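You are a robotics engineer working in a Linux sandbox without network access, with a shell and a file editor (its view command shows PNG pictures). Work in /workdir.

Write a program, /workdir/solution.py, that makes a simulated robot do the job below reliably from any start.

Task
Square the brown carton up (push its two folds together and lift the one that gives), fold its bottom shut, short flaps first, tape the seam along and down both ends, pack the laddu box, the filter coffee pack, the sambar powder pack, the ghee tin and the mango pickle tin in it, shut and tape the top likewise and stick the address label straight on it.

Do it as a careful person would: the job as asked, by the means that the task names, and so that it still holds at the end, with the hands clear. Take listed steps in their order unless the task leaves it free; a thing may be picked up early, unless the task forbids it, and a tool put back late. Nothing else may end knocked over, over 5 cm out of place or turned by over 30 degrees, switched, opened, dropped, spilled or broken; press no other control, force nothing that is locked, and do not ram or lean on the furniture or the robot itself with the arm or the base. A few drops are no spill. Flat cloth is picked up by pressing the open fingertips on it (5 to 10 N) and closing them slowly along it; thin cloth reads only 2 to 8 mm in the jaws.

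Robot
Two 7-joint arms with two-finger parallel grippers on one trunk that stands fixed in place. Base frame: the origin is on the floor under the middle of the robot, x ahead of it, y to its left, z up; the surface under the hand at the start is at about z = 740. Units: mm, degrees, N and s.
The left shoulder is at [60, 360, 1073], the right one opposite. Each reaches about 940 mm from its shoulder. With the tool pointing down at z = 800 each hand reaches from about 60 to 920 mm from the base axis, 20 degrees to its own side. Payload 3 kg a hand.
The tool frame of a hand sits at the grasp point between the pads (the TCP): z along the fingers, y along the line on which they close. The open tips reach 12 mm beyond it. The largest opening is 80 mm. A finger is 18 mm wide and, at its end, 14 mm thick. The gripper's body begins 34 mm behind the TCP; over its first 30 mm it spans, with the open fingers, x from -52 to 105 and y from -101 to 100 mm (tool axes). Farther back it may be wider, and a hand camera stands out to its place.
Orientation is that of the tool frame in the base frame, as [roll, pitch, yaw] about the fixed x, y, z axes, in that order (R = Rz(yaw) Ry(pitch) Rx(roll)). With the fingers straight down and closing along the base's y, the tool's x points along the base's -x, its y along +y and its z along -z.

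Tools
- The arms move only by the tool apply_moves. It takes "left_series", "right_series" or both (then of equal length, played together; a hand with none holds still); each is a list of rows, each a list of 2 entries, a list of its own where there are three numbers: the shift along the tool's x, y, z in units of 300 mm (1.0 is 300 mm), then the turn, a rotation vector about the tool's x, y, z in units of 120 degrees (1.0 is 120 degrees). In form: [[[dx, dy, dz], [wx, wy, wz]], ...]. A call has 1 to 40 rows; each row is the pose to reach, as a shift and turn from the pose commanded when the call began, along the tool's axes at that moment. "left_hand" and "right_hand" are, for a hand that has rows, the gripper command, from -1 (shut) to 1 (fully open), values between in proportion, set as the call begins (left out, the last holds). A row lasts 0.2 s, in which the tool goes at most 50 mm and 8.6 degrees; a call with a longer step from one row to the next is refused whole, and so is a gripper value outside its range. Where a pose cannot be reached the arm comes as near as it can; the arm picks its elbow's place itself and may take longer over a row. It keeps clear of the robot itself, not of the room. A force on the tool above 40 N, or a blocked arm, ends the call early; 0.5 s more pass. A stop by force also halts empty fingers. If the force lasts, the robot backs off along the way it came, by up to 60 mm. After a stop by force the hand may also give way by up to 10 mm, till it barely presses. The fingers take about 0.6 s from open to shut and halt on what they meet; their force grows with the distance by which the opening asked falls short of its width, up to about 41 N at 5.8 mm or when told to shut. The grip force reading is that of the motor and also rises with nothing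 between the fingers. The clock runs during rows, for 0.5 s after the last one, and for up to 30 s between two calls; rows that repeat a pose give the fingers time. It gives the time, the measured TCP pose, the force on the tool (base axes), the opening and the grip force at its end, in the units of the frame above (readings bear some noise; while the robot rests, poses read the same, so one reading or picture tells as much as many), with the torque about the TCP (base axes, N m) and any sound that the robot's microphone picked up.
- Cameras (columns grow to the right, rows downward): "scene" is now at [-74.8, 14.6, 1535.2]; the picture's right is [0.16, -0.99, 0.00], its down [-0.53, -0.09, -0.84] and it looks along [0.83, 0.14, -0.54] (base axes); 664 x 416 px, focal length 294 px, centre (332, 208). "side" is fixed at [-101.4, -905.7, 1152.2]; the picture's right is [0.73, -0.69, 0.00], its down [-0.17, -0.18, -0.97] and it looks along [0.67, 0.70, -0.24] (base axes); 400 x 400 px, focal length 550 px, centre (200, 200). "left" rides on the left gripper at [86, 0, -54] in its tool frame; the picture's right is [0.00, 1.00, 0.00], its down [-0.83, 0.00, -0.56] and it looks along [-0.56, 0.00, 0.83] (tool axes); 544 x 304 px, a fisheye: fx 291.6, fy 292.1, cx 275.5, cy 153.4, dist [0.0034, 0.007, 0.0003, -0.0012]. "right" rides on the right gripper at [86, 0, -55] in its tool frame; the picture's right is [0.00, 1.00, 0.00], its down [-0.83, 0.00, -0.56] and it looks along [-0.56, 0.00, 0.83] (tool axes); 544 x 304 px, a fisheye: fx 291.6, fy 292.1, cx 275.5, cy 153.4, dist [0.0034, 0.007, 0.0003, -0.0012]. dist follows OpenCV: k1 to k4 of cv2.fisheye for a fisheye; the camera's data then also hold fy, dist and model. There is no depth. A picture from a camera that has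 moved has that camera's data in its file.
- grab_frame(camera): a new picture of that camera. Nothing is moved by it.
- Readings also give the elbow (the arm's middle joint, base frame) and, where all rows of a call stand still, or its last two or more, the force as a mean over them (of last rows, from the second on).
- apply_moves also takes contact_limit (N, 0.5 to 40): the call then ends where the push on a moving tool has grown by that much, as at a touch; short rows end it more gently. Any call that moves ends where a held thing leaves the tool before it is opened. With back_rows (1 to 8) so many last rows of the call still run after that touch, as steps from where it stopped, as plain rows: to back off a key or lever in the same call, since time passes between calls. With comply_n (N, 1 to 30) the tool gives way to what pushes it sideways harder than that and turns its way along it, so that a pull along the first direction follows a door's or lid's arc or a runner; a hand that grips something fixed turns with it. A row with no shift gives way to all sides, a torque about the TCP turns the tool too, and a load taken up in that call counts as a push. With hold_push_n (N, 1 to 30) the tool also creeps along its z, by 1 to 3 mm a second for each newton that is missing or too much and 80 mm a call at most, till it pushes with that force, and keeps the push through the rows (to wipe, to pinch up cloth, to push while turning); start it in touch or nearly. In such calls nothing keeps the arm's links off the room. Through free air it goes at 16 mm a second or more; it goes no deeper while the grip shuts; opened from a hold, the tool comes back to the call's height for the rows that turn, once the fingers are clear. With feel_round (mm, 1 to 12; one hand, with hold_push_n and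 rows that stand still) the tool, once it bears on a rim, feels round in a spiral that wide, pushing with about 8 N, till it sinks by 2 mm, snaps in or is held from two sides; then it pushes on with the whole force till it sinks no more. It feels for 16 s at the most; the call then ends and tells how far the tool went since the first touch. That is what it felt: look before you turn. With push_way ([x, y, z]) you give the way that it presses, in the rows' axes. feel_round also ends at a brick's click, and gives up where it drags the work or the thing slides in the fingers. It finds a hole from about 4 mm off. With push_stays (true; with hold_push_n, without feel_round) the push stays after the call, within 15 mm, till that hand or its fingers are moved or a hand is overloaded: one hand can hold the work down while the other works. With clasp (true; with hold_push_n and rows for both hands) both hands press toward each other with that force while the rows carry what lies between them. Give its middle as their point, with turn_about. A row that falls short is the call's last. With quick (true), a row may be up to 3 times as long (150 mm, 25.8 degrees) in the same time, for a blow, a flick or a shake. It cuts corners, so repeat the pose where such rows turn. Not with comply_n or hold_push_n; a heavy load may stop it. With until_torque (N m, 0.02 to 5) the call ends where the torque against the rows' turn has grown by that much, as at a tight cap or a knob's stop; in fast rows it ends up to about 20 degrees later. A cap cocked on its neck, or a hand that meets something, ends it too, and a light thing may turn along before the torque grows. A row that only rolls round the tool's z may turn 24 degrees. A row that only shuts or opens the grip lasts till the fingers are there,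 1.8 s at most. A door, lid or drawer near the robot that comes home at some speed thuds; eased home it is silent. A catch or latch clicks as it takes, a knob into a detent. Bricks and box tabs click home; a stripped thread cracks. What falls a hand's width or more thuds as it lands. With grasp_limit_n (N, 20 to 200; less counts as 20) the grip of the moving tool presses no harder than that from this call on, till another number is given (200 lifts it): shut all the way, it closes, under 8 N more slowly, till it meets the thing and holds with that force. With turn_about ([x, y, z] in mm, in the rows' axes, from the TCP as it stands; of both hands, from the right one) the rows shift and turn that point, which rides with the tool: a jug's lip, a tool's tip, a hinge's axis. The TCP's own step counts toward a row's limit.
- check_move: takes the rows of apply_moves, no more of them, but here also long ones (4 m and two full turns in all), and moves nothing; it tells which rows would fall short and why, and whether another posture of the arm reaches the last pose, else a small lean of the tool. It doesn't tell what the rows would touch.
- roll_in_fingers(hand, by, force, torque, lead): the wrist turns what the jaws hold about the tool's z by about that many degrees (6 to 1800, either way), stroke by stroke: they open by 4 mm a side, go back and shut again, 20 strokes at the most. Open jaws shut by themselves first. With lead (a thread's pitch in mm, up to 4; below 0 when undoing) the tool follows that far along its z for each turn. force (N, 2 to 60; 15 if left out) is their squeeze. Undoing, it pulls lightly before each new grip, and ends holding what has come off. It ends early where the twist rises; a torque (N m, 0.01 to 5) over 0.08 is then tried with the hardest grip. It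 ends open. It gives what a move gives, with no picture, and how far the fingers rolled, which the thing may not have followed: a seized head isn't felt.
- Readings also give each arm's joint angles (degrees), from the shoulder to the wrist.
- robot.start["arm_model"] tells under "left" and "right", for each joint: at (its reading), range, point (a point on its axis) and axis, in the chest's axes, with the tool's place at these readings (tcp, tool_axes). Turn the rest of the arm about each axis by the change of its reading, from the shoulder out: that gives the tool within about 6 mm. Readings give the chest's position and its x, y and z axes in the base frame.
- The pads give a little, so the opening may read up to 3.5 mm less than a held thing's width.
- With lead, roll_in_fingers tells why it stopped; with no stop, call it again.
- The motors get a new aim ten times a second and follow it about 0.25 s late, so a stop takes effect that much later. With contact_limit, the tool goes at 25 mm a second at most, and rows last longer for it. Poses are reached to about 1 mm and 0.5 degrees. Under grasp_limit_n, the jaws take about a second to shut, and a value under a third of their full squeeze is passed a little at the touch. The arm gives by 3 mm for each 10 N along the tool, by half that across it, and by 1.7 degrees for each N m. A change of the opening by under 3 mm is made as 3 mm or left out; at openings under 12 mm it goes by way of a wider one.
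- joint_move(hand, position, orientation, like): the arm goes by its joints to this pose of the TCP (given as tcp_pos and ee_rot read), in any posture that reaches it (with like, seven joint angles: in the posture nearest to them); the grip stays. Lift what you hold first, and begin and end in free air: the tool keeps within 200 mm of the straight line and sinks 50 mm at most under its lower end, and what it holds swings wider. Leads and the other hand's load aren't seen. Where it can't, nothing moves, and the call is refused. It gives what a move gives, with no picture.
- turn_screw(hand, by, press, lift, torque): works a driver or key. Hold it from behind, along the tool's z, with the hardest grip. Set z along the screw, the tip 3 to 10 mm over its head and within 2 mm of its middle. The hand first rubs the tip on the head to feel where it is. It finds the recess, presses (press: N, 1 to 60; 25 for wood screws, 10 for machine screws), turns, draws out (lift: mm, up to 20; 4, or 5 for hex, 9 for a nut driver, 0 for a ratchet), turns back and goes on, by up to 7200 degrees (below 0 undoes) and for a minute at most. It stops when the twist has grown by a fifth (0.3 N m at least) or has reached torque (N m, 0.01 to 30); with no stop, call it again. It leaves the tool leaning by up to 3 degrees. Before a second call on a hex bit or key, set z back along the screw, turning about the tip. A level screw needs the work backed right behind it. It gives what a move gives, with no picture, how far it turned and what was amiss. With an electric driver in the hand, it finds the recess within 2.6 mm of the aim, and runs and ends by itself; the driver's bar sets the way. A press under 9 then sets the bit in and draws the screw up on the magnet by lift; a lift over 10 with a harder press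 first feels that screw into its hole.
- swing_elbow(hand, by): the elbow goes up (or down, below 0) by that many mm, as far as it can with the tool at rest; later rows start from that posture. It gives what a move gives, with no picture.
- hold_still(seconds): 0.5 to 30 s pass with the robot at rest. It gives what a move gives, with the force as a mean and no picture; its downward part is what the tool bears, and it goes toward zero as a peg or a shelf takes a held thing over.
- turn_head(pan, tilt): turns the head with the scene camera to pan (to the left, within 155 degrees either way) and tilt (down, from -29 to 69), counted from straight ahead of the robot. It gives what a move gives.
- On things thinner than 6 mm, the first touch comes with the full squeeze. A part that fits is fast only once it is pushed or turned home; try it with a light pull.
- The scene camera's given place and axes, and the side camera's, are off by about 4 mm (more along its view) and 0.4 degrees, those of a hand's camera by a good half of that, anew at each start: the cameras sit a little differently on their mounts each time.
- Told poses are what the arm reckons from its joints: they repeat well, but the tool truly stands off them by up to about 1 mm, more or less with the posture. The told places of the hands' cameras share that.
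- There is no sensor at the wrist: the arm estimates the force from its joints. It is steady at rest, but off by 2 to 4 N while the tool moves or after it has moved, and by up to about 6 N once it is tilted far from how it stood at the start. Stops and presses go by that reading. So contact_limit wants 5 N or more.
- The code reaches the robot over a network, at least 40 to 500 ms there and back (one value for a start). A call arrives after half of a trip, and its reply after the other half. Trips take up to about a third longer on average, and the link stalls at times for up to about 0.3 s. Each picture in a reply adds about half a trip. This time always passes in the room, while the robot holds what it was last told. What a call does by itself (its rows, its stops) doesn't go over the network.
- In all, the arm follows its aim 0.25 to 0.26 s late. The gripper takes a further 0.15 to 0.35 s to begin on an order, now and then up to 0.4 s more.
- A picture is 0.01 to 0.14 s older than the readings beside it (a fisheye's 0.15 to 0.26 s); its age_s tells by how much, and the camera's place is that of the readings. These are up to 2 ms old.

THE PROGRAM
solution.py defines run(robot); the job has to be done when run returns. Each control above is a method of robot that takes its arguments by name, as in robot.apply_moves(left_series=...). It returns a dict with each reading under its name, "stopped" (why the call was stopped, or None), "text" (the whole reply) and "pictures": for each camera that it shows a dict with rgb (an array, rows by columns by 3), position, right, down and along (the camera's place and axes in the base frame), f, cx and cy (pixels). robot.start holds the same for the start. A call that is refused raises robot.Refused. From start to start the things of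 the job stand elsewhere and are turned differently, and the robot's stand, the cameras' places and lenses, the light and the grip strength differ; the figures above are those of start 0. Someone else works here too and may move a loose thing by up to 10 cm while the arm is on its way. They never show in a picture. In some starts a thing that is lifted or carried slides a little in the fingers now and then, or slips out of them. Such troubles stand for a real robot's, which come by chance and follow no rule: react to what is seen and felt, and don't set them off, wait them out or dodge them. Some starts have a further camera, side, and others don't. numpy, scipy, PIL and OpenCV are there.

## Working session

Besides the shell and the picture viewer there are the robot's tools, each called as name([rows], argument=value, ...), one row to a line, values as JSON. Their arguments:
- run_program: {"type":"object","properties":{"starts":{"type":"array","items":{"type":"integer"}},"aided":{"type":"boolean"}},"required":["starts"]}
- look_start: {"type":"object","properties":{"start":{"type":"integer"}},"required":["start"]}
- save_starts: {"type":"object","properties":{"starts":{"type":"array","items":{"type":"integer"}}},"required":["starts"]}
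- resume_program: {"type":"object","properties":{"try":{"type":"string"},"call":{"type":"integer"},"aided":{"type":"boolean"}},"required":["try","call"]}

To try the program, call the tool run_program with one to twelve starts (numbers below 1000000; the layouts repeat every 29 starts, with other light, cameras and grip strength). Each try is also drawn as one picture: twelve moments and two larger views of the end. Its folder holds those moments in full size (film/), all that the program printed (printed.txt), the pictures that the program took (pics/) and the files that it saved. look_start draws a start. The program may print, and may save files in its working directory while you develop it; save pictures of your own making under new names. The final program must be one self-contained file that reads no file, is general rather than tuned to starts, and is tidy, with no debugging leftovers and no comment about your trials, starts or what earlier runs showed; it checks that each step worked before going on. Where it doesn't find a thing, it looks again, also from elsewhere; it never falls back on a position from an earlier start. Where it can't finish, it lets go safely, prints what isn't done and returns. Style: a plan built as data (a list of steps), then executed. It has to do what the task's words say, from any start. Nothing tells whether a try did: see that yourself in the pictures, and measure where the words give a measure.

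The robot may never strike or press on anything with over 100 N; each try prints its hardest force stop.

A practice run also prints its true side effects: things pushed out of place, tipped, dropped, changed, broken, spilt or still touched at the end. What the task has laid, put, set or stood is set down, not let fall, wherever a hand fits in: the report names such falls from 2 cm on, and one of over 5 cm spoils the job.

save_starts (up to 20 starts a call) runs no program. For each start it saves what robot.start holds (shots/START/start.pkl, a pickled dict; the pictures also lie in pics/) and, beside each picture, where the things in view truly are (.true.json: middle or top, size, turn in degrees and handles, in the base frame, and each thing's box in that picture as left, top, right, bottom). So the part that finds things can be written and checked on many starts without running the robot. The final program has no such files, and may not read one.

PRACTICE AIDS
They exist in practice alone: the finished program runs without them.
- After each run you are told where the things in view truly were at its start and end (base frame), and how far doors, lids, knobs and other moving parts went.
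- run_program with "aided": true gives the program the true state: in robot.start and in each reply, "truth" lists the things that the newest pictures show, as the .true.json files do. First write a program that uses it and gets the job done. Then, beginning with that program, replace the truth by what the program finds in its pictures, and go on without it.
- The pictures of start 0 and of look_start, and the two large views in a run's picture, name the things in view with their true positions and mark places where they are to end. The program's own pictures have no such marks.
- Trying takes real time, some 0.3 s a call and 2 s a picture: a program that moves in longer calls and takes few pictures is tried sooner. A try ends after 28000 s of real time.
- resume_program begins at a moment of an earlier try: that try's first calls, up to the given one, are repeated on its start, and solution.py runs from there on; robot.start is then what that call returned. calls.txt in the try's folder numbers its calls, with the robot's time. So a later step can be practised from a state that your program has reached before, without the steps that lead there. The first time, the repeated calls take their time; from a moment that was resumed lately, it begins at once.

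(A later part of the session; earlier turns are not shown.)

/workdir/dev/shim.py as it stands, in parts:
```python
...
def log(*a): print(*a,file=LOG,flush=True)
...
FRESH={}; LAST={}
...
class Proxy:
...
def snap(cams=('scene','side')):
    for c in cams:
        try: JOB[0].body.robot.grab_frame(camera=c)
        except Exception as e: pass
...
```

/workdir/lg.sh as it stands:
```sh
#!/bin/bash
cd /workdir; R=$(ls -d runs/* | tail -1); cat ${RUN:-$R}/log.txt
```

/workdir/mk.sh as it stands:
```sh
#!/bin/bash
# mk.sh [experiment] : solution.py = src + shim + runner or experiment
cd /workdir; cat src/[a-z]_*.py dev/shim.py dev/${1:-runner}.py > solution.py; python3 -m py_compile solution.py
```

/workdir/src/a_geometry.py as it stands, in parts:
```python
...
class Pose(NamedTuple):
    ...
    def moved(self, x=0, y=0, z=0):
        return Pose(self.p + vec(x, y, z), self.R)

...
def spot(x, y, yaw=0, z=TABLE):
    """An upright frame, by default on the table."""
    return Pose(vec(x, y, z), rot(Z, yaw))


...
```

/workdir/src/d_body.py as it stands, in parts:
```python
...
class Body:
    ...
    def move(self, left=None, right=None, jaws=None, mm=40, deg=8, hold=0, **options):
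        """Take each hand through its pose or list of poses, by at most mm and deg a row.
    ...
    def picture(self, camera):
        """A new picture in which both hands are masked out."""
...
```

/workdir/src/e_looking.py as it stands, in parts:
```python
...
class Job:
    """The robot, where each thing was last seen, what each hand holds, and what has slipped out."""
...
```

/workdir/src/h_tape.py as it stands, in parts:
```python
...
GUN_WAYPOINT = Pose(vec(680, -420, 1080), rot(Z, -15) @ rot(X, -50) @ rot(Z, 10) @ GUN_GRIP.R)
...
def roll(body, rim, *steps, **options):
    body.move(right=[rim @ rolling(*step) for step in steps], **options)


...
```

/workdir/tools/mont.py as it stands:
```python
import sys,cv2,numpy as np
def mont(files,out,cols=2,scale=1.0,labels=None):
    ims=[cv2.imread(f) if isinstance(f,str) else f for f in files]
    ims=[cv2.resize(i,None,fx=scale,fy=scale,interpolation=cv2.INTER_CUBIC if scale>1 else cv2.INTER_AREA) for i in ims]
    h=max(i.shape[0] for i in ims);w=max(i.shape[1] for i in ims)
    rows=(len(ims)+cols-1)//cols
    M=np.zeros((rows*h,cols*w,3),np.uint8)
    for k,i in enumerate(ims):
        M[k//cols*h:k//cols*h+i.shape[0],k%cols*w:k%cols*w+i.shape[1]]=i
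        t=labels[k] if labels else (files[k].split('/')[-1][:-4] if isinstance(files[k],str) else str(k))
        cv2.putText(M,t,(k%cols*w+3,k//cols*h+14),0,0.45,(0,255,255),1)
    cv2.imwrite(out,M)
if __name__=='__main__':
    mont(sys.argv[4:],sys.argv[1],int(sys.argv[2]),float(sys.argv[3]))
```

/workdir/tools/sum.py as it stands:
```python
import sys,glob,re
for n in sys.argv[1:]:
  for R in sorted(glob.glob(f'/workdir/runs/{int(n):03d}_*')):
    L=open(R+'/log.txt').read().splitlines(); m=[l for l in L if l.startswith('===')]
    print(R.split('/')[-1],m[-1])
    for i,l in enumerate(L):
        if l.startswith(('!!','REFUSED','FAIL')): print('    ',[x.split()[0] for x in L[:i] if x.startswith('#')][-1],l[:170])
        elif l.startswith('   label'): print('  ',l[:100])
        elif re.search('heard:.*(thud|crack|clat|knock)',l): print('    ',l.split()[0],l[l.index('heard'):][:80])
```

run_program(starts=[0,4,13,3], aided=true)

```text
start 0: the program ran to its end; ended at 935 s after 388 calls; force stops 0; side effects: none; picture: runs/066_start0/film.png
truly, at the start (base frame, mm): brown carton middle [691.0, -83.0, 742.0], turned -103.0 degrees; laddu box middle [623.0, 234.0, 757.0], turned 3.0 degrees; brown carton inside top [648.0, -74.0, 818.0], turned -103.0 degrees; filter coffee pack middle [640.0, 134.0, 758.0], turned -11.0 degrees; sambar powder pack middle [863.0, 215.0, 755.0], turned 23.0 degrees; ghee tin middle [741.0, 135.0, 760.0], turned -68.0 degrees; mango pickle tin middle [884.0, 97.0, 760.0], turned -103.0 degrees; address label middle [912.0, -229.0, 815.0], turned -107.0 degrees; brown carton back bottom flap middle [572.0, -210.0, 751.0], turned to 0.0 degrees (shut 90.0, open 0.0); brown carton right bottom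 flap middle [568.0, -245.0, 744.0], turned to -0.0 degrees (shut 90.0, open 0.0); brown carton back wall middle [659.0, -230.0, 751.0], turned to 178.0 degrees (shut 90.0, open 0.0); brown carton right wall middle [651.0, -264.0, 744.0], turned to 2.0 degrees (shut 90.0, open 0.0); brown carton front bottom flap middle [605.0, -64.0, 742.0], turned to 0.0 degrees (shut 90.0, open 0.0); brown carton left bottom flap middle [616.0, -31.0, 748.0], turned to 0.0 degrees (shut 90.0, open 0.0); brown carton back top flap middle [745.0, -249.0, 751.0], turned to 0.0 degrees (shut 90.0, open 0.0); brown carton left wall middle [699.0, -49.0, 748.0], turned to 2.0 degrees (shut 90.0, open 0.0)
truly, at the end (base frame, mm): brown carton middle [789.0, 13.0, 792.0], turned -105.0 degrees; address label middle [678.0, 33.0, 845.0], turned -14.0 degrees; brown carton back top flap middle [676.0, 36.0, 843.0], turned to 90.2 degrees (shut 90.0, open 0.0); brown carton right top flap middle [694.0, -42.0, 839.0], turned to 89.9 degrees (shut 90.0, open 0.0); brown carton front top flap middle [752.0, 23.0, 843.0], turned to 90.2 degrees (shut 90.0, open 0.0); brown carton left top flap middle [735.0, 100.0, 839.0], turned to 89.9 degrees (shut 90.0, open 0.0); brown carton back wall middle [639.0, 46.0, 792.0], turned to 92.6 degrees (shut 90.0, open 0.0); brown carton right wall middle [686.0, -79.0, 792.0], turned to 87.4 degrees (shut 90.0, open 0.0); brown carton left wall middle [743.0, 137.0, 792.0], turned to 87.4 degrees (shut 90.0, open 0.0); brown carton back bottom flap middle [676.0, 36.0, 742.0], turned to 90.0 degrees (shut 90.0, open 0.0)
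truly, parts that move: brown carton back bottom flap turns from 90 (shut) to 0 (open) degrees: 0 at the start, 0 to 90.3 on the way, 90 at the end; brown carton right bottom flap turns from 90 (shut) to 0 (open) degrees: -0 at the start, -0 to 119 on the way, 89.7 at the end; brown carton back wall turns from 90 (shut) to 0 (open) degrees: 178 at the start, 65.2 to 178 on the way, 92.6 at the end; brown carton right wall turns from 90 (shut) to 0 (open) degrees: 2 at the start, 2 to 114.8 on the way, 87.4 at the end; brown carton front bottom flap turns from 90 (shut) to 0 (open) degrees: 0 at the start, 0 to 90.3 on the way, 90 at the end; brown carton left bottom flap turns from 90 (shut) to 0 (open) degrees: 0 at the start, 0 to 113 on the way, 89.7 at the end; brown carton back top flap turns from 90 (shut) to 0 (open) degrees: 0 at the start, -101.7 to 90.3 on the way, 90.2 at the end; brown carton left wall turns from 90 (shut) to 0 (open) degrees: 2 at the start, 2 to 114.8 on the way, 87.4 at the end
Trouble in 'press the label down': it found no way there; nothing moved
Trouble in letting go: it found no way there; nothing moved
Trouble in letting go: it found no way there; nothing moved
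Trouble in letting go: it found no way there; nothing moved
Trouble in 'press the label down': it found no way there; nothing moved
Trouble in letting go: it found no way there; nothing moved
Trouble in letting go: it found no way there; nothing moved
Trouble in letting go: it found no way there; nothing moved

start 4: the program ran to its end; ended at 179 s after 110 calls; force stops 1, the hardest at 40 N; side effects: none; picture: runs/066_start4/film.png
truly, at the start (base frame, mm): brown carton middle [671.0, -128.0, 742.0], turned -88.0 degrees; laddu box middle [702.0, 211.0, 757.0], turned -15.0 degrees; brown carton inside top [627.0, -130.0, 818.0], turned -88.0 degrees; filter coffee pack middle [702.0, 62.0, 758.0], turned 18.0 degrees; sambar powder pack middle [827.0, 226.0, 755.0], turned -6.0 degrees; ghee tin middle [804.0, 50.0, 760.0], turned -96.0 degrees; mango pickle tin middle [881.0, 113.0, 760.0], turned -80.0 degrees; address label middle [963.0, -311.0, 815.0], turned -118.0 degrees; brown carton back bottom flap middle [588.0, -281.0, 751.0], turned to 0.0 degrees (shut 90.0, open 0.0); brown carton back wall middle [676.0, -278.0, 751.0], turned to 178.0 degrees (shut 90.0, open 0.0); brown carton front bottom flap middle [583.0, -131.0, 742.0], turned to 0.0 degrees (shut 90.0, open 0.0); brown carton left wall middle [670.0, -93.0, 748.0], turned to 2.0 degrees (shut 90.0, open 0.0); brown carton left bottom flap middle [585.0, -96.0, 748.0], turned to 0.0 degrees (shut 90.0, open 0.0); brown carton back top flap middle [765.0, -275.0, 751.0], turned to 0.0 degrees (shut 90.0, open 0.0); brown carton left top flap middle [755.0, -90.0, 748.0], turned to 0.0 degrees (shut 90.0, open 0.0); brown carton front top flap middle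 [760.0, -125.0, 742.0], turned to 0.0 degrees (shut 90.0, open 0.0)
truly, at the end (base frame, mm): brown carton middle [659.0, -156.0, 848.0], turned -94.0 degrees; laddu box middle [702.0, 211.0, 757.0], turned -15.0 degrees; brown carton inside top [609.0, -226.0, 871.0], turned -94.0 degrees; filter coffee pack middle [745.0, 298.0, 758.0], turned -12.0 degrees; sambar powder pack middle [827.0, 226.0, 755.0], turned -6.0 degrees; ghee tin middle [727.0, 98.0, 760.0], turned -96.0 degrees; mango pickle tin middle [644.0, 122.0, 760.0], turned -85.0 degrees; address label middle [963.0, -311.0, 815.0], turned -118.0 degrees; brown carton left bottom flap middle [571.0, -195.0, 956.0], turned to 0.0 degrees (shut 90.0, open 0.0); brown carton left wall middle [656.0, -200.0, 956.0], turned to 72.9 degrees (shut 90.0, open 0.0); brown carton left top flap middle [741.0, -206.0, 956.0], turned to 0.1 degrees (shut 90.0, open 0.0); brown carton back bottom flap middle [560.0, -303.0, 849.0], turned to 0.0 degrees (shut 90.0, open 0.0); brown carton back wall middle [648.0, -309.0, 849.0], turned to 107.1 degrees (shut 90.0, open 0.0); brown carton back top flap middle [737.0, -315.0, 849.0], turned to 0.0 degrees (shut 90.0, open 0.0); brown carton front bottom flap middle [570.0, -150.0, 848.0], turned to 0.0 degrees (shut 90.0, open 0.0); brown carton front top flap middle [747.0, -162.0, 848.0], turned to 0.0 degrees (shut 90.0, open 0.0)
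truly, parts that move: brown carton back bottom flap turns from 90 (shut) to 0 (open) degrees: 0 at the start, 0 to 0 on the way, 0 at the end; brown carton back wall turns from 90 (shut) to 0 (open) degrees: 178 at the start, 45 to 178 on the way, 107.1 at the end; brown carton front bottom flap turns from 90 (shut) to 0 (open) degrees: 0 at the start, 0 to 0 on the way, 0 at the end; brown carton left wall turns from 90 (shut) to 0 (open) degrees: 2 at the start, 2 to 135 on the way, 72.9 at the end; brown carton left bottom flap turns from 90 (shut) to 0 (open) degrees: 0 at the start, 0 to 0 on the way, 0 at the end; brown carton back top flap turns from 90 (shut) to 0 (open) degrees: 0 at the start, 0 to 0 on the way, 0 at the end; brown carton left top flap turns from 90 (shut) to 0 (open) degrees: 0 at the start, 0 to 0.1 on the way, 0.1 at the end; brown carton front top flap turns from 90 (shut) to 0 (open) degrees: 0 at the start, 0 to 0 on the way, 0 at the end
Trouble in 'square the carton up': the arm stopped: stopped in row 18 (right hand): the force on the tool passed its limit at 40 N (the readings are from after the stop); the commanded pose is now the measured one
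Trouble in 'square the carton up': the carton does not look as it should
Trouble in 'square the carton up': the carton does not look as it should

start 13: the program ran to its end; ended at 172 s after 99 calls; force stops 0; side effects: none; picture: runs/066_start13/film.png
truly, at the start (base frame, mm): brown carton middle [650.0, -264.0, 742.0], turned -65.0 degrees; laddu box middle [649.0, 26.0, 757.0], turned 18.0 degrees; brown carton inside top [610.0, -284.0, 818.0], turned -65.0 degrees; filter coffee pack middle [606.0, -88.0, 758.0], turned -13.0 degrees; sambar powder pack middle [790.0, 79.0, 755.0], turned -3.0 degrees; ghee tin middle [768.0, -72.0, 760.0], turned -116.0 degrees; mango pickle tin middle [887.0, -29.0, 760.0], turned -111.0 degrees; address label middle [914.0, -451.0, 815.0], turned -103.0 degrees; brown carton left bottom flap middle [558.0, -269.0, 748.0], turned to 0.0 degrees (shut 90.0, open 0.0); brown carton front bottom flap middle [570.0, -303.0, 742.0], turned to 0.0 degrees (shut 90.0, open 0.0); brown carton left wall middle [635.0, -233.0, 748.0], turned to 2.0 degrees (shut 90.0, open 0.0); brown carton back bottom flap middle [634.0, -438.0, 751.0], turned to 0.0 degrees (shut 90.0, open 0.0); brown carton right bottom flap middle [653.0, -468.0, 744.0], turned to -0.0 degrees (shut 90.0, open 0.0); brown carton left top flap middle [711.0, -196.0, 748.0], turned to 0.0 degrees (shut 90.0, open 0.0); brown carton back wall middle [714.0, -400.0, 751.0], turned to 178.0 degrees (shut 90.0, open 0.0); brown carton front top flap middle [730.0, -226.0, 742.0], turned to 0.0 degrees (shut 90.0, open 0.0)
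truly, at the end (base frame, mm): brown carton middle [650.0, -264.0, 742.0], turned -65.0 degrees; laddu box middle [736.0, 179.0, 757.0], turned -12.0 degrees; brown carton inside top [610.0, -284.0, 818.0], turned -65.0 degrees; filter coffee pack middle [633.0, 122.0, 758.0], turned -12.0 degrees; sambar powder pack middle [790.0, 79.0, 755.0], turned -3.0 degrees; ghee tin middle [612.0, 215.0, 760.0], turned -100.0 degrees; mango pickle tin middle [887.0, -29.0, 760.0], turned -111.0 degrees; address label middle [914.0, -451.0, 815.0], turned -103.0 degrees; brown carton left bottom flap middle [558.0, -269.0, 748.0], turned to 0.0 degrees (shut 90.0, open 0.0); brown carton front bottom flap middle [570.0, -303.0, 742.0], turned to 0.0 degrees (shut 90.0, open 0.0); brown carton back bottom flap middle [634.0, -438.0, 751.0], turned to 0.0 degrees (shut 90.0, open 0.0); brown carton left wall middle [635.0, -233.0, 748.0], turned to 2.0 degrees (shut 90.0, open 0.0); brown carton back wall middle [714.0, -400.0, 751.0], turned to 178.0 degrees (shut 90.0, open 0.0); brown carton right bottom flap middle [653.0, -468.0, 744.0], turned to -0.0 degrees (shut 90.0, open 0.0); brown carton left top flap middle [711.0, -196.0, 748.0], turned to 0.0 degrees (shut 90.0, open 0.0); brown carton front top flap middle [730.0, -226.0, 742.0], turned to 0.0 degrees (shut 90.0, open 0.0)
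truly, parts that move: brown carton left bottom flap turns from 90 (shut) to 0 (open) degrees: 0 at the start, 0 to 0 on the way, 0 at the end; brown carton front bottom flap turns from 90 (shut) to 0 (open) degrees: 0 at the start, 0 to 0 on the way, 0 at the end; brown carton left wall turns from 90 (shut) to 0 (open) degrees: 2 at the start, 2 to 2 on the way, 2 at the end; brown carton back bottom flap turns from 90 (shut) to 0 (open) degrees: 0 at the start, 0 to 0 on the way, 0 at the end; brown carton right bottom flap turns from 90 (shut) to 0 (open) degrees: -0 at the start, -0 to -0 on the way, -0 at the end; brown carton left top flap turns from 90 (shut) to 0 (open) degrees: 0 at the start, 0 to 0 on the way, 0 at the end; brown carton back wall turns from 90 (shut) to 0 (open) degrees: 178 at the start, 178 to 178 on the way, 178 at the end; brown carton front top flap turns from 90 (shut) to 0 (open) degrees: 0 at the start, 0 to 0 on the way, 0 at the end
Trouble in 'clear the work area': there is no free place for the mango pickle tin
Trouble in 'clear the work area': there is no free place for the mango pickle tin
Trouble in 'clear the work area': there is no free place for the mango pickle tin
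Trouble in 'clear the work area': there is no free place for the mango pickle tin

start 3: the program ran to its end; ended at 355 s after 188 calls; force stops 1, the hardest at 41 N; side effects: parcel gun is still touched; picture: runs/066_start3/film.png
truly, at the start (base frame, mm): brown carton middle [735.0, -113.0, 742.0], turned -123.0 degrees; laddu box middle [655.0, 303.0, 757.0], turned 23.0 degrees; brown carton inside top [698.0, -88.0, 818.0], turned -123.0 degrees; filter coffee pack middle [652.0, 180.0, 758.0], turned -22.0 degrees; sambar powder pack middle [797.0, 273.0, 755.0], turned -3.0 degrees; ghee tin middle [795.0, 98.0, 760.0], turned -91.0 degrees; mango pickle tin middle [866.0, 195.0, 760.0], turned -87.0 degrees; address label middle [897.0, -261.0, 815.0], turned -88.0 degrees; brown carton back wall middle [653.0, -238.0, 751.0], turned to 178.0 degrees (shut 90.0, open 0.0); brown carton back bottom flap middle [579.0, -190.0, 751.0], turned to 0.0 degrees (shut 90.0, open 0.0); brown carton right bottom flap middle [563.0, -221.0, 744.0], turned to -0.0 degrees (shut 90.0, open 0.0); brown carton back top flap middle [727.0, -287.0, 751.0], turned to 0.0 degrees (shut 90.0, open 0.0); brown carton front bottom flap middle [661.0, -64.0, 742.0], turned to 0.0 degrees (shut 90.0, open 0.0); brown carton left bottom flap middle [683.0, -37.0, 748.0], turned to 0.0 degrees (shut 90.0, open 0.0); brown carton left wall middle [754.0, -83.0, 748.0], turned to 2.0 degrees (shut 90.0, open 0.0); brown carton front top flap middle [809.0, -161.0, 742.0], turned to 0.0 degrees (shut 90.0, open 0.0)
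truly, at the end (base frame, mm): brown carton middle [635.0, 71.0, 866.0], turned -97.0 degrees; laddu box middle [655.0, 303.0, 757.0], turned 23.0 degrees; brown carton inside top [711.0, 61.0, 911.0], turned -97.0 degrees; filter coffee pack middle [655.0, 207.0, 758.0], turned -9.0 degrees; sambar powder pack middle [797.0, 273.0, 755.0], turned -3.0 degrees; ghee tin middle [819.0, 172.0, 760.0], turned -117.0 degrees; mango pickle tin middle [868.0, 196.0, 760.0], turned -87.0 degrees; address label middle [897.0, -261.0, 815.0], turned -88.0 degrees; red tape gun middle [707.0, -196.0, 1110.0], turned -31.0 degrees; brown carton front bottom flap middle [673.0, 66.0, 917.0], turned to 89.9 degrees (shut 90.0, open 0.0); brown carton right bottom flap middle [703.0, -15.0, 913.0], turned to 89.7 degrees (shut 90.0, open 0.0); brown carton left bottom flap middle [718.0, 132.0, 913.0], turned to 89.7 degrees (shut 90.0, open 0.0); brown carton right wall middle [697.0, -53.0, 866.0], turned to 87.6 degrees (shut 90.0, open 0.0); brown carton back bottom flap middle [748.0, 50.0, 917.0], turned to 89.6 degrees (shut 90.0, open 0.0); brown carton left wall middle [724.0, 169.0, 866.0], turned to 87.6 degrees (shut 90.0, open 0.0); brown carton right top flap middle [697.0, -53.0, 782.0], turned to 0.0 degrees (shut 90.0, open 0.0)
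truly, parts that move: brown carton back wall turns from 90 (shut) to 0 (open) degrees: 178 at the start, 64.1 to 178 on the way, 92.4 at the end; brown carton back bottom flap turns from 90 (shut) to 0 (open) degrees: 0 at the start, 0 to 89.7 on the way, 89.6 at the end; brown carton right bottom flap turns from 90 (shut) to 0 (open) degrees: -0 at the start, -0 to 118.1 on the way, 89.7 at the end; brown carton back top flap turns from 90 (shut) to 0 (open) degrees: 0 at the start, 0 to 0.1 on the way, 0.1 at the end; brown carton front bottom flap turns from 90 (shut) to 0 (open) degrees: 0 at the start, 0 to 90.1 on the way, 89.9 at the end; brown carton left bottom flap turns from 90 (shut) to 0 (open) degrees: 0 at the start, 0 to 113.6 on the way, 89.7 at the end; brown carton left wall turns from 90 (shut) to 0 (open) degrees: 2 at the start, 2 to 115.9 on the way, 87.6 at the end; brown carton front top flap turns from 90 (shut) to 0 (open) degrees: 0 at the start, 0 to 0.9 on the way, 0.8 at the end
Trouble in 'tape the bottom': the arm stopped: stopped in row 29 (right hand): the force on the tool passed its limit at 41 N (the readings are from after the stop); the commanded pose is now the measured one
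Trouble in letting go: the right hand fell short of its pose
Trouble in letting go: it found no way there; nothing moved
Trouble in letting go: it found no way there; nothing moved
Trouble in 'tape the bottom': the left hand fell short of its pose
Trouble in letting go: the right hand fell short of its pose
Trouble in letting go: the right hand fell short of its pose
Trouble in letting go: the right hand fell short of its pose
Trouble in 'tape the bottom': the left hand fell short of its pose
Trouble in letting go: the right hand fell short of its pose
Trouble in letting go: the right hand fell short of its pose
Trouble in letting go: the right hand fell short of its pose
Trouble in 'tape the bottom': the left hand fell short of its pose
Trouble in letting go: the right hand fell short of its pose
Trouble in letting go: the right hand fell short of its pose
Trouble in letting go: the right hand fell short of its pose
```

```bash
cd /workdir; python3 tools/sum.py 66 | grep -v 'letting go\|REFUSED' | cut -c1-150; grep -A32 '=== square' runs/066_start4/log.txt | cut -c1-170; grep -A45 '=== tape the bottom' runs/066_start3/log.txt | cut -c1-190
```

```text
066_start0 === press the label down @338 t=854 real=1069
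      label [-35.  -7.   0.] 89.92924383268908 0.84668446
     #346 !! Trouble in 'press the label down': it found no way there; nothing moved
      label [-35.1  -6.3   0. ] 89.59230707497125 0.87168926
     #366 !! Trouble in 'press the label down': it found no way there; nothing moved
     #378 FAIL press the label down
066_start13 === clear the work area @5 t=4 real=10
     #55 !! Trouble in 'clear the work area': there is no free place for the mango pickle tin
     #66 !! Trouble in 'clear the work area': there is no free place for the mango pickle tin
     #77 !! Trouble in 'clear the work area': there is no free place for the mango pickle tin
     #88 !! Trouble in 'clear the work area': there is no free place for the mango pickle tin
     #97 FAIL clear the work area
066_start3 === tape the bottom @75 t=181 real=200
     #103 !! Trouble in 'tape the bottom': the arm stopped: stopped in row 29 (right hand): the force on the tool passed its limit at 41 N (the readin
     #119 !! Trouble in 'tape the bottom': the left hand fell short of its pose
     #141 !! Trouble in 'tape the bottom': the left hand fell short of its pose
     #163 !! Trouble in 'tape the bottom': the left hand fell short of its pose
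     #184 FAIL tape the bottom
066_start4 === square the carton up @60 t=104 real=96
     #78 !! Trouble in 'square the carton up': the arm stopped: stopped in row 18 (right hand): the force on the tool passed its limit at 40 N (the re
     #87 !! Trouble in 'square the carton up': the carton does not look as it should
     #98 !! Trouble in 'square the carton up': the carton does not look as it should
     #108 FAIL square the carton up
=== square the carton up @60 t=104 real=96
#61 L[599,-48,1016] R[599,-362,1016] F[2,-2,3] | C[671,-128,742]2  
#64 L[600,130,1150] w80.0 R[675,-208,789] w80.0 | C[671,-128,742]2  
#65 R[675,-208,765] e[1,0,6]/0 F[-2,-2,15] | C[672,-128,742]2  
#66 R[682,-152,765] e[2,-2,6]/0 F[0,-7,14] | C[691,-82,742]-7  
#67 R[680,-150,909] | C[690,-82,742]-7  
#68 L[600,-51,1016] R[600,-365,1016] F[1,-1,4] | C[690,-82,742]-7  
#71 L[606,-4,1016] R[606,-318,1015] | C[690,-82,742]-7  
#74 L[705,44,779] w50.0 R[657,-365,779] w50.0 | C[690,-82,742]-7  
#75 L[706,32,755] e[4,13,1]/1 F[2,25,4] q[18,58,11,78,-15,46,-62] R[658,-352,754] e[-1,-13,0]/1 F[-1,-26,3] q[4,39,-3,114,3,27,-84] | C[692,-85,742]-7  
#76 L[702,23,810] e[1,3,0]/0 F[2,6,-1] R[657,-355,772] e[0,-3,-1]/0 F[2,-8,2] | C[689,-92,770]-7t14 lw=22 
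#77 L[665,-112,875] R[631,-395,877] | C[653,-214,804]-7t34 lw=93 
#78 L[669,-132,915] e[1,-48,104]/1 F[1,4,2] q[-2,58,48,84,14,33,-86] R[644,-315,900] e[1,-15,-3]/18 F[2,-5,0] q[-6,20,8,121,24,40,-100] | C[659,-215,827]-7t52 lw=135 stop
!! Trouble in 'square the carton up': the arm stopped: stopped in row 18 (right hand): the force on the tool passed its limit at 40 N (the readings are from after the sto
#81 L[670,-132,915] F[4,4,2] w63.8 | C[659,-214,827]-7t51 lw=135 
#82 L[673,-102,1099] | C[659,-156,848]-4t73 lw=73 
#83 Jl [15,4,8,101,-1,74,23] 
#84 R[644,-314,901] w64.0 | C[659,-156,848]-4t73 lw=73 
#85 R[642,-325,1100] | C[659,-156,848]-4t73 lw=73 
#86 Jr [-6,-4,8,111,0,72,2] 
#87 L[606,-3,1016] R[606,-318,1016] | C[659,-156,848]-4t73 lw=73 
!! Trouble in 'square the carton up': the carton does not look as it should
#92 L[606,-3,1016] w78.1 | C[659,-156,848]-4t73 lw=73 
#93 L[610,11,1101] | C[659,-156,848]-4t73 lw=73 
#94 Jl [14,4,9,101,0,74,23] 
#95 R[606,-317,1016] w78.1 | C[659,-156,848]-4t73 lw=73 
#96 R[610,-330,1100] | C[659,-156,848]-4t73 lw=73 
#97 Jr [-5,-4,7,111,1,73,2] 
#98 L[606,-3,1016] R[606,-317,1016] | C[659,-156,848]-4t73 lw=73 
!! Trouble in 'square the carton up': the carton does not look as it should
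#103 L[606,-3,1016] w78.1 | C[659,-156,848]-4t73 lw=73 
#104 L[610,11,1100] | C[659,-156,848]-4t73 lw=73 
#105 Jl [14,4,10,101,0,74,24] 
=== tape the bottom @75 t=181 real=200
#76 (lF[2,-1,17]) R[619,-250,1119] | C[585,-164,866]-13 lw=88 
#78 (lF[1,2,19]) R[681,-484,972] | C[585,-164,866]-13 lw=88 
#80 (lF[2,1,18]) R[711,-492,804] w50.1 | C[585,-164,866]-13 lw=88 
#81 (lF[2,1,18]) R[711,-492,768] | C[585,-164,866]-13 lw=88 
#82 (lF[2,1,18]) R[711,-491,769] w21.9 | C[585,-164,866]-13 lw=88 
#83 (lF[2,1,18]) R[711,-492,968] F[0,-1,-5] | C[585,-164,866]-13 lw=88 red[746,-472,962]3t9 
#84 (lF[1,1,19]) R[679,-420,1080] | C[585,-164,866]-13 lw=88 red[714,-418,1059]-15t52 
#85 (lF[2,2,18]) R[609,-367,1131] F[1,-3,-6] | C[585,-164,866]-13 lw=88 red[610,-387,1096]-43t98 
#86 (lF[3,0,18]) R[617,-336,1050] F[1,-3,-4] | C[585,-164,866]-13 lw=88 red[617,-358,1015]-45t98 
#87 (lF[2,1,18]) R[622,-317,1051] F[0,-5,-5] | C[585,-164,866]-13 lw=88 red[622,-339,1016]-54t98 
#88 (lF[2,1,18]) R[622,-317,1070] F[2,-5,-6] | C[585,-164,866]-13 lw=88 red[622,-339,1035]-54t98 
#89 (lF[2,1,18]) R[618,-332,1051] F[1,-1,-6] | C[585,-164,866]-13 lw=88 red[618,-353,1015]-46t98 
#90 (lF[2,1,18]) R[623,-314,1051] F[-1,-8,-4] | C[585,-164,866]-13 lw=88 red[623,-337,1016]-59t98 
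#91 (lF[2,1,18]) R[623,-313,1071] F[0,-6,-6] | C[585,-164,866]-13 lw=88 red[623,-336,1036]-60t98 
#92 (lF[2,0,18]) R[618,-332,1051] F[1,-1,-4] | C[585,-164,866]-13 lw=88 red[618,-353,1014]-47t98 
#93 (lF[2,1,18]) R[624,-310,1050] F[0,-8,-6] | C[585,-164,866]-13 lw=88 red[624,-334,1015]-64t98 
#94 (lF[2,2,19]) R[624,-310,1070] F[1,-4,-7] | C[585,-164,866]-13 lw=88 red[623,-334,1034]-67t97 
#95 (lF[2,1,18]) R[618,-332,1051] | C[585,-164,866]-13 lw=88 red[618,-353,1013]-49t97 
#96 (lF[2,1,18]) R[625,-306,1050] e[0,-2,0]/2 F[1,-7,-5] | C[585,-164,866]-13 lw=88 red[624,-331,1014]-72t96 
#97 (lF[2,1,18]) R[625,-306,1070] F[1,-5,-7] | C[585,-164,866]-13 lw=88 red[624,-331,1034]-74t96  heard: rip
#98 (lF[2,1,18]) R[636,-261,1109] e[0,-2,1]/2 F[0,-8,-3] | C[585,-164,866]-13 lw=88 red[633,-294,1075]-90t94  heard: rrip
#99 L[669,-133,955] | C[621,-3,866]-11  red[635,-281,1061]-56t95  heard: snap
#100 L[600,480,1150] | C[621,-3,866]-11  
#101 R[694,-39,1076] F[1,-3,-6] | C[622,-2,866]-11 lw=88 ghe[796,101,760]-91 red[686,-84,1053]-97t94 
#102 R[708,16,1073] F[0,-3,-5] | C[633,46,866]-9 lw=88 fil[653,186,758]-16 ghe[810,151,760]-105 red[699,-30,1051]-97t94 
#103 R[734,98,1015] e[4,-3,26]/3 F[3,-4,0] q[42,49,6,74,-100,72,-130] | C[635,71,867]-7 lw=88 fil[655,207,758]-9 ghe[819,172,760]-117 red[725,48,1016]-100t89 stopped in row 29 (right hand): 
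!! Trouble in 'tape the bottom': the arm stopped: stopped in row 29 (right hand): the force on the tool passed its limit at 41 N (the readings are from after the stop); the commanded pose is
#106 L[600,480,1150] w80.1 | C[635,71,867]-7 lw=88 
#107 L[600,479,1190] | C[635,71,867]-7 lw=88 
#108 Jl [16,4,7,102,-1,74,23] 
#109 R[727,93,1078] e[2,1,-22]/0 F[1,-2,-6] q[42,42,6,77,-98,72,-134] | C[635,71,866]-7 lw=88 red[718,43,1080]-100t89  right hand out of reach, approached as far as the arm can: row 6 (row 6
#110 (lF[0,-7,10]) R[721,50,1072] e[10,542,173]/127 F[2,8,-14] q[25,35,22,90,-104,69,-146] | C[635,71,866]-7 lw=88 red[717,0,1084]-97t80  right hand out of reach, approached as far as the ar
!! Trouble in letting go: the right hand fell short of its pose
#113 L[600,127,1156] F[0,-7,10] w80.1 (rF[3,8,-14]) | C[635,71,866]-7 lw=88 
#114 L[600,130,1190] e[0,2,-5]/1 | C[635,71,866]-7 lw=88 red[720,-2,1087]-96t79 
REFUSED joint_move it found no way there; nothing moved
!! Trouble in letting go: it found no way there; nothing moved
#117 L[600,130,1190] e[0,2,-5]/1 w80.1 | C[635,71,866]-7 lw=88 
#118 L[600,132,1224] e[0,2,-6]/1 | C[635,71,866]-7 lw=88 
REFUSED joint_move it found no way there; nothing moved
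!! Trouble in letting go: it found no way there; nothing moved
#119 L[612,17,1145] e[-6,72,39]/9 q[22,15,8,89,10,74,26] R[666,-171,1091] e[48,142,-15]/50 F[0,1,-6] q[-16,23,31,90,-164,-33,-143] | C[635,71,866]-7  red[714,-186,1101]-32t42  right hand out
!! Trouble in 'tape the bottom': the left hand fell short of its pose
#122 L[612,17,1145] w80.1 | C[635,71,866]-7  
#123 L[614,25,1185] | C[635,71,866]-7  
```

```bash
cd /workdir && grep -A40 '=== tape the bottom' runs/066_start0/log.txt | cut -c1-170; sed -n 80,84p runs/066_start3/calls.txt | cut -c1-300; grep -A14 '=== square' runs/066_start3/log.txt | cut -c1-170 | tail -3;  grep -A20 '=== square' runs/066_start0/log.txt | cut -c1-170 | grep -A8 'w50'
```

```text
=== tape the bottom @81 t=192 real=209
#82 (lF[-1,3,21]) R[621,-249,1118] | C[585,-161,866]-13 lw=87 
#84 (lF[-1,3,21]) R[716,-537,972] | C[585,-161,866]-13 lw=87 
#86 (lF[1,2,21]) R[746,-541,805] w50.2 | C[585,-161,866]-13 lw=87 
#87 (lF[0,2,21]) R[746,-542,770] | C[585,-161,866]-13 lw=87 
#88 (lF[0,3,21]) R[746,-543,769] w22.0 | C[585,-161,866]-13 lw=87 
#89 (lF[0,4,22]) R[746,-542,969] F[0,0,-4] | C[585,-161,866]-13 lw=87 red[777,-517,969]12 
#90 (lF[0,2,21]) R[680,-421,1081] F[-3,-1,-5] | C[585,-161,866]-13 lw=87 red[715,-413,1063]-8t50 
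#91 (lF[0,3,21]) R[610,-363,1131] F[-5,1,-4] | C[585,-161,866]-13 lw=87 red[604,-382,1097]-104t90 
#92 (lF[0,2,21]) R[618,-334,1051] F[-7,2,-3] | C[585,-161,866]-13 lw=87 red[612,-353,1017]-106t90 
#93 (lF[0,3,21]) R[624,-315,1050] e[0,-2,-1]/2 F[-6,-3,-6] | C[585,-161,866]-13 lw=87 red[618,-335,1017]-106t90  heard: rip
#94 (lF[1,3,21]) R[624,-315,1070] e[0,-2,-1]/2 F[-8,-4,-4] | C[585,-161,866]-13 lw=87 red[618,-335,1036]-106t90  heard: rip
#95 (lF[0,2,21]) R[639,-257,1110] F[-6,0,5] | C[585,-161,866]-13 lw=87 red[633,-276,1076]-105t90  heard: rrip
#96 L[674,-130,955] | C[585,-161,866]-13 lw=87 
#97 L[600,481,1150] | C[586,-161,866]-13 lw=87 
#98 R[700,-36,1079] F[-5,0,6] | C[588,-162,866]-13 lw=87 red[689,-72,1066]-106t90  heard: rrrrrrip
#99 R[714,18,1077] e[0,0,3]/1 F[-5,1,7] | C[588,-162,866]-13 lw=87 red[704,-18,1065]-105t90  heard: rrip
#100 R[738,102,989] F[-6,2,-3] | C[588,-162,866]-13 lw=87 red[727,65,995]-105t90 
#101 L[675,-126,950] w0.0 R[738,102,989] F[-5,1,-4] w22.0 | C[588,-162,866]-13 lw=87 
#102 L[676,-126,932] e[1,0,9]/0 F[-2,5,17] R[738,102,989] F[-5,1,-4] | C[589,-162,866]-13 lw=87 
#103 (lF[-1,-1,16]) R[734,91,991] e[0,4,2]/1 F[-3,10,-3] | C[588,-164,866]-13 lw=87 red[722,54,996]-105t90  heard: rip
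#104 (lF[-1,-1,16]) R[733,91,971] e[-1,4,2]/1 F[-3,10,-2] | C[588,-164,866]-13 lw=87 red[722,54,976]-105t90  heard: rip
#105 (lF[0,-1,17]) R[738,104,952] F[-6,1,-4] | C[588,-164,866]-13 lw=87 red[727,66,958]-105t90  heard: rip
#106 L[560,401,1230] (rF[-7,1,-5]) | C[587,-163,866]-13 lw=87 
#107 R[717,23,1051] F[-6,2,-3] | C[587,-163,866]-13 lw=87 red[710,4,1017]-109t90  heard: snap
#108 R[602,-391,1266] F[-6,3,-2] | C[587,-163,866]-13  red[597,-410,1232]-106t90 
#109 R[746,-541,794] | C[587,-163,866]-13  red[778,-516,794]12 
#110 R[747,-542,769] | C[587,-163,866]-13  red[778,-517,769]12 stopped in row 7 (right hand): the force on the tool changed by as much as was asked; the 
#111 R[747,-542,769] w49.9 | C[587,-163,866]-13  
#112 R[747,-542,1020] | C[587,-163,866]-13  
#113 Jl [20,5,3,101,0,74,23] 
#114 Jr [-3,-4,5,111,0,72,2] 
#115 L[622,-52,1106] R[621,-310,1106] | C[587,-163,866]-13 lw=87 
#118 L[702,-11,967] w79.4 R[618,-358,967] w80.0 | C[587,-163,866]-13 lw=87 
#121 L[600,130,1151] R[599,-339,1150] | C[587,-163,866]-13 lw=87 
   tape [44 51 47 47 42 42 46 51 49 42 36 29 26 25 34]
   tape [75 75 73 75 73 71 73]
   tape [97 93 90 94 93 95 89]
=== turn the carton upright @121 t=313 real=377
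#122 L[622,-56,1105] R[623,-314,1106] | C[587,-163,866]-13 lw=87 
#125 L[694,-44,844] F[-3,-2,2] w40.3 R[627,-326,844] w40.0 | C[587,-163,866]-13 lw=87 
80 187.4 s apply_moves
81 189.6 s apply_moves
82 192.2 s apply_moves
83 194.9 s apply_moves
84 197.7 s apply_moves
#23 L[733,47,779] w50.1 R[631,-352,778] w50.1 | C[705,-77,742]-15  
#24 L[732,35,754] e[5,13,0]/1 F[6,23,3] q[18,62,12,70,-15,50,-71] R[636,-339,754] e[-2,-12,0]/1 F[-6,-25,2] q[5,37,-2,119,2,24,-74] | C[706,-80,742]-15  
#25 L[728,26,810] e[2,4,0]/1 F[1,7,0] R[633,-343,771] e[-1,-3,-2]/0 F[-2,-8,-3] | C[703,-86,773]-15t13 lw=19 
```

```bash
cd /workdir && cat > dev/x7.py <<'P'
def run(robot):
    job=Job(Proxy(robot)); JOB[0]=job; b=job.body
    grip=b.aim['right']; rim=spot(660,-183,-13,916.5)
    def st(): b.picture('right'); log('   force',b.reply['right_gripper_force'],FRESH.get('red tape gun'))
    b.grip('right',0,hold=5); st()
    for z in (3,6,10,20,60,200): b.move(right=grip.moved(z=z),mm=2 if z<30 else 20); 
    st()
    b.move(right=GUN_WAYPOINT,deg=6); roll(b,rim,(-170,36,85),deg=6); st(); snap()
P
./mk.sh x7
```

```text
(no output)
```

resume_program(try="066_start3", call=81, aided=true)

```text
start 3: the program ran to its end; ended at 212 s after 14 calls; force stops 0; side effects: parcel back bottom is still touched; parcel front bottom is still touched; parcel gun is still touched; picture: runs/067_start3/film.png
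truly, at the start (base frame, mm): brown carton middle [735.0, -113.0, 742.0], turned -123.0 degrees; laddu box middle [655.0, 303.0, 757.0], turned 23.0 degrees; brown carton inside top [698.0, -88.0, 818.0], turned -123.0 degrees; filter coffee pack middle [652.0, 180.0, 758.0], turned -22.0 degrees; sambar powder pack middle [797.0, 273.0, 755.0], turned -3.0 degrees; ghee tin middle [795.0, 98.0, 760.0], turned -91.0 degrees; mango pickle tin middle [866.0, 195.0, 760.0], turned -87.0 degrees; address label middle [897.0, -261.0, 815.0], turned -88.0 degrees; brown carton back wall middle [653.0, -238.0, 751.0], turned to 178.0 degrees (shut 90.0, open 0.0); brown carton back bottom flap middle [579.0, -190.0, 751.0], turned to 0.0 degrees (shut 90.0, open 0.0); brown carton right bottom flap middle [563.0, -221.0, 744.0], turned to -0.0 degrees (shut 90.0, open 0.0); brown carton back top flap middle [727.0, -287.0, 751.0], turned to 0.0 degrees (shut 90.0, open 0.0); brown carton front bottom flap middle [661.0, -64.0, 742.0], turned to 0.0 degrees (shut 90.0, open 0.0); brown carton left bottom flap middle [683.0, -37.0, 748.0], turned to 0.0 degrees (shut 90.0, open 0.0); brown carton left wall middle [754.0, -83.0, 748.0], turned to 2.0 degrees (shut 90.0, open 0.0); brown carton front top flap middle [809.0, -161.0, 742.0], turned to 0.0 degrees (shut 90.0, open 0.0)
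truly, at the end (base frame, mm): brown carton middle [585.0, -164.0, 866.0], turned -103.0 degrees; laddu box middle [655.0, 303.0, 757.0], turned 23.0 degrees; brown carton inside top [659.0, -181.0, 911.0], turned -103.0 degrees; filter coffee pack middle [652.0, 180.0, 758.0], turned -22.0 degrees; sambar powder pack middle [797.0, 273.0, 755.0], turned -3.0 degrees; ghee tin middle [795.0, 98.0, 760.0], turned -91.0 degrees; mango pickle tin middle [866.0, 195.0, 760.0], turned -87.0 degrees; address label middle [897.0, -261.0, 815.0], turned -88.0 degrees; brown carton left bottom flap middle [674.0, -112.0, 913.0], turned to 89.8 degrees (shut 90.0, open 0.0); brown carton back bottom flap middle [696.0, -196.0, 917.0], turned to 89.7 degrees (shut 90.0, open 0.0); brown carton front bottom flap middle [622.0, -172.0, 917.0], turned to 90.1 degrees (shut 90.0, open 0.0); red tape gun middle [619.0, -389.0, 1097.0], turned -41.0 degrees; brown carton left wall middle [685.0, -75.0, 866.0], turned to 87.7 degrees (shut 90.0, open 0.0); brown carton back wall middle [733.0, -205.0, 866.0], turned to 92.3 degrees (shut 90.0, open 0.0); brown carton right bottom flap middle [643.0, -256.0, 913.0], turned to 89.8 degrees (shut 90.0, open 0.0); brown carton left top flap middle [685.0, -75.0, 781.0], turned to 0.0 degrees (shut 90.0, open 0.0)
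truly, parts that move: brown carton back wall turns from 90 (shut) to 0 (open) degrees: 178 at the start, 64.1 to 178 on the way, 92.3 at the end; brown carton back bottom flap turns from 90 (shut) to 0 (open) degrees: 0 at the start, 0 to 89.7 on the way, 89.7 at the end; brown carton right bottom flap turns from 90 (shut) to 0 (open) degrees: -0 at the start, -0 to 118.1 on the way, 89.8 at the end; brown carton back top flap turns from 90 (shut) to 0 (open) degrees: 0 at the start, -1.4 to 4.8 on the way, -1.4 at the end; brown carton front bottom flap turns from 90 (shut) to 0 (open) degrees: 0 at the start, 0 to 90.1 on the way, 90.1 at the end; brown carton left bottom flap turns from 90 (shut) to 0 (open) degrees: 0 at the start, 0 to 113.6 on the way, 89.8 at the end; brown carton left wall turns from 90 (shut) to 0 (open) degrees: 2 at the start, 2 to 115.9 on the way, 87.7 at the end; brown carton front top flap turns from 90 (shut) to 0 (open) degrees: 0 at the start, 0 to 5.2 on the way, 5.2 at the end
```

```bash
cd /workdir && ./lg.sh | cut -c1-330; R=$(ls -d runs/* | tail -1); python3 tools/mont.py v/m.png 3 1.0 $R/p*.png
```

```text
#1 (lF[2,1,18]) R[711,-491,769] w21.9 | C[585,-164,866]-13 lw=88 
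   force 22.1 {'name': 'red tape gun', 'centre': [747.0, -472.0, 769.0], 'size': [307.0, 125.0, 58.0], 'yaw': 3.0, 'tilt': 0, 'foot_top_z': [740.0, 798.0], 'handles': [[655.0, -494.0, 769.0]]}
#3 (lF[2,1,18]) R[711,-492,770] | C[585,-164,866]-13 lw=88 
#4 (lF[2,1,18]) R[711,-492,774] F[-1,0,-5] | C[585,-164,866]-13 lw=88 red[747,-473,773]3t1 
#5 (lF[2,1,18]) R[710,-492,779] F[-2,0,-5] | C[585,-164,866]-13 lw=88 red[746,-473,778]3t1 
#6 (lF[2,1,18]) R[711,-492,789] F[0,-2,-4] | C[585,-164,866]-13 lw=88 red[747,-473,786]3t4 
#7 (lF[2,1,18]) R[710,-492,828] F[1,-1,-6] | C[585,-164,866]-13 lw=88 red[746,-473,822]3t8 
#8 (lF[2,2,18]) R[711,-493,969] F[1,-1,-6] | C[585,-164,866]-13 lw=88 red[747,-473,963]3t8 
   force 22.2 {'name': 'red tape gun', 'centre': [746.0, -473.0, 963.0], 'size': [307.0, 125.0, 58.0], 'yaw': 3.0, 'tilt': 8, 'foot_top_z': [912.0, 1013.0], 'handles': [[655.0, -496.0, 976.0]]}
#10 (lF[1,2,19]) R[680,-421,1081] | C[585,-164,866]-13 lw=88 red[714,-420,1059]-15t52 
#11 (lF[2,1,18]) R[617,-368,1133] F[2,-2,-7] | C[585,-164,866]-13 lw=88 red[619,-389,1097]-40t98 
   force 21.4 {'name': 'red tape gun', 'centre': [619.0, -389.0, 1097.0], 'size': [307.0, 125.0, 58.0], 'yaw': -42.0, 'tilt': 99, 'foot_top_z': [936.0, 1258.0], 'handles': [[611.0, -362.0, 1188.0]]}
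```

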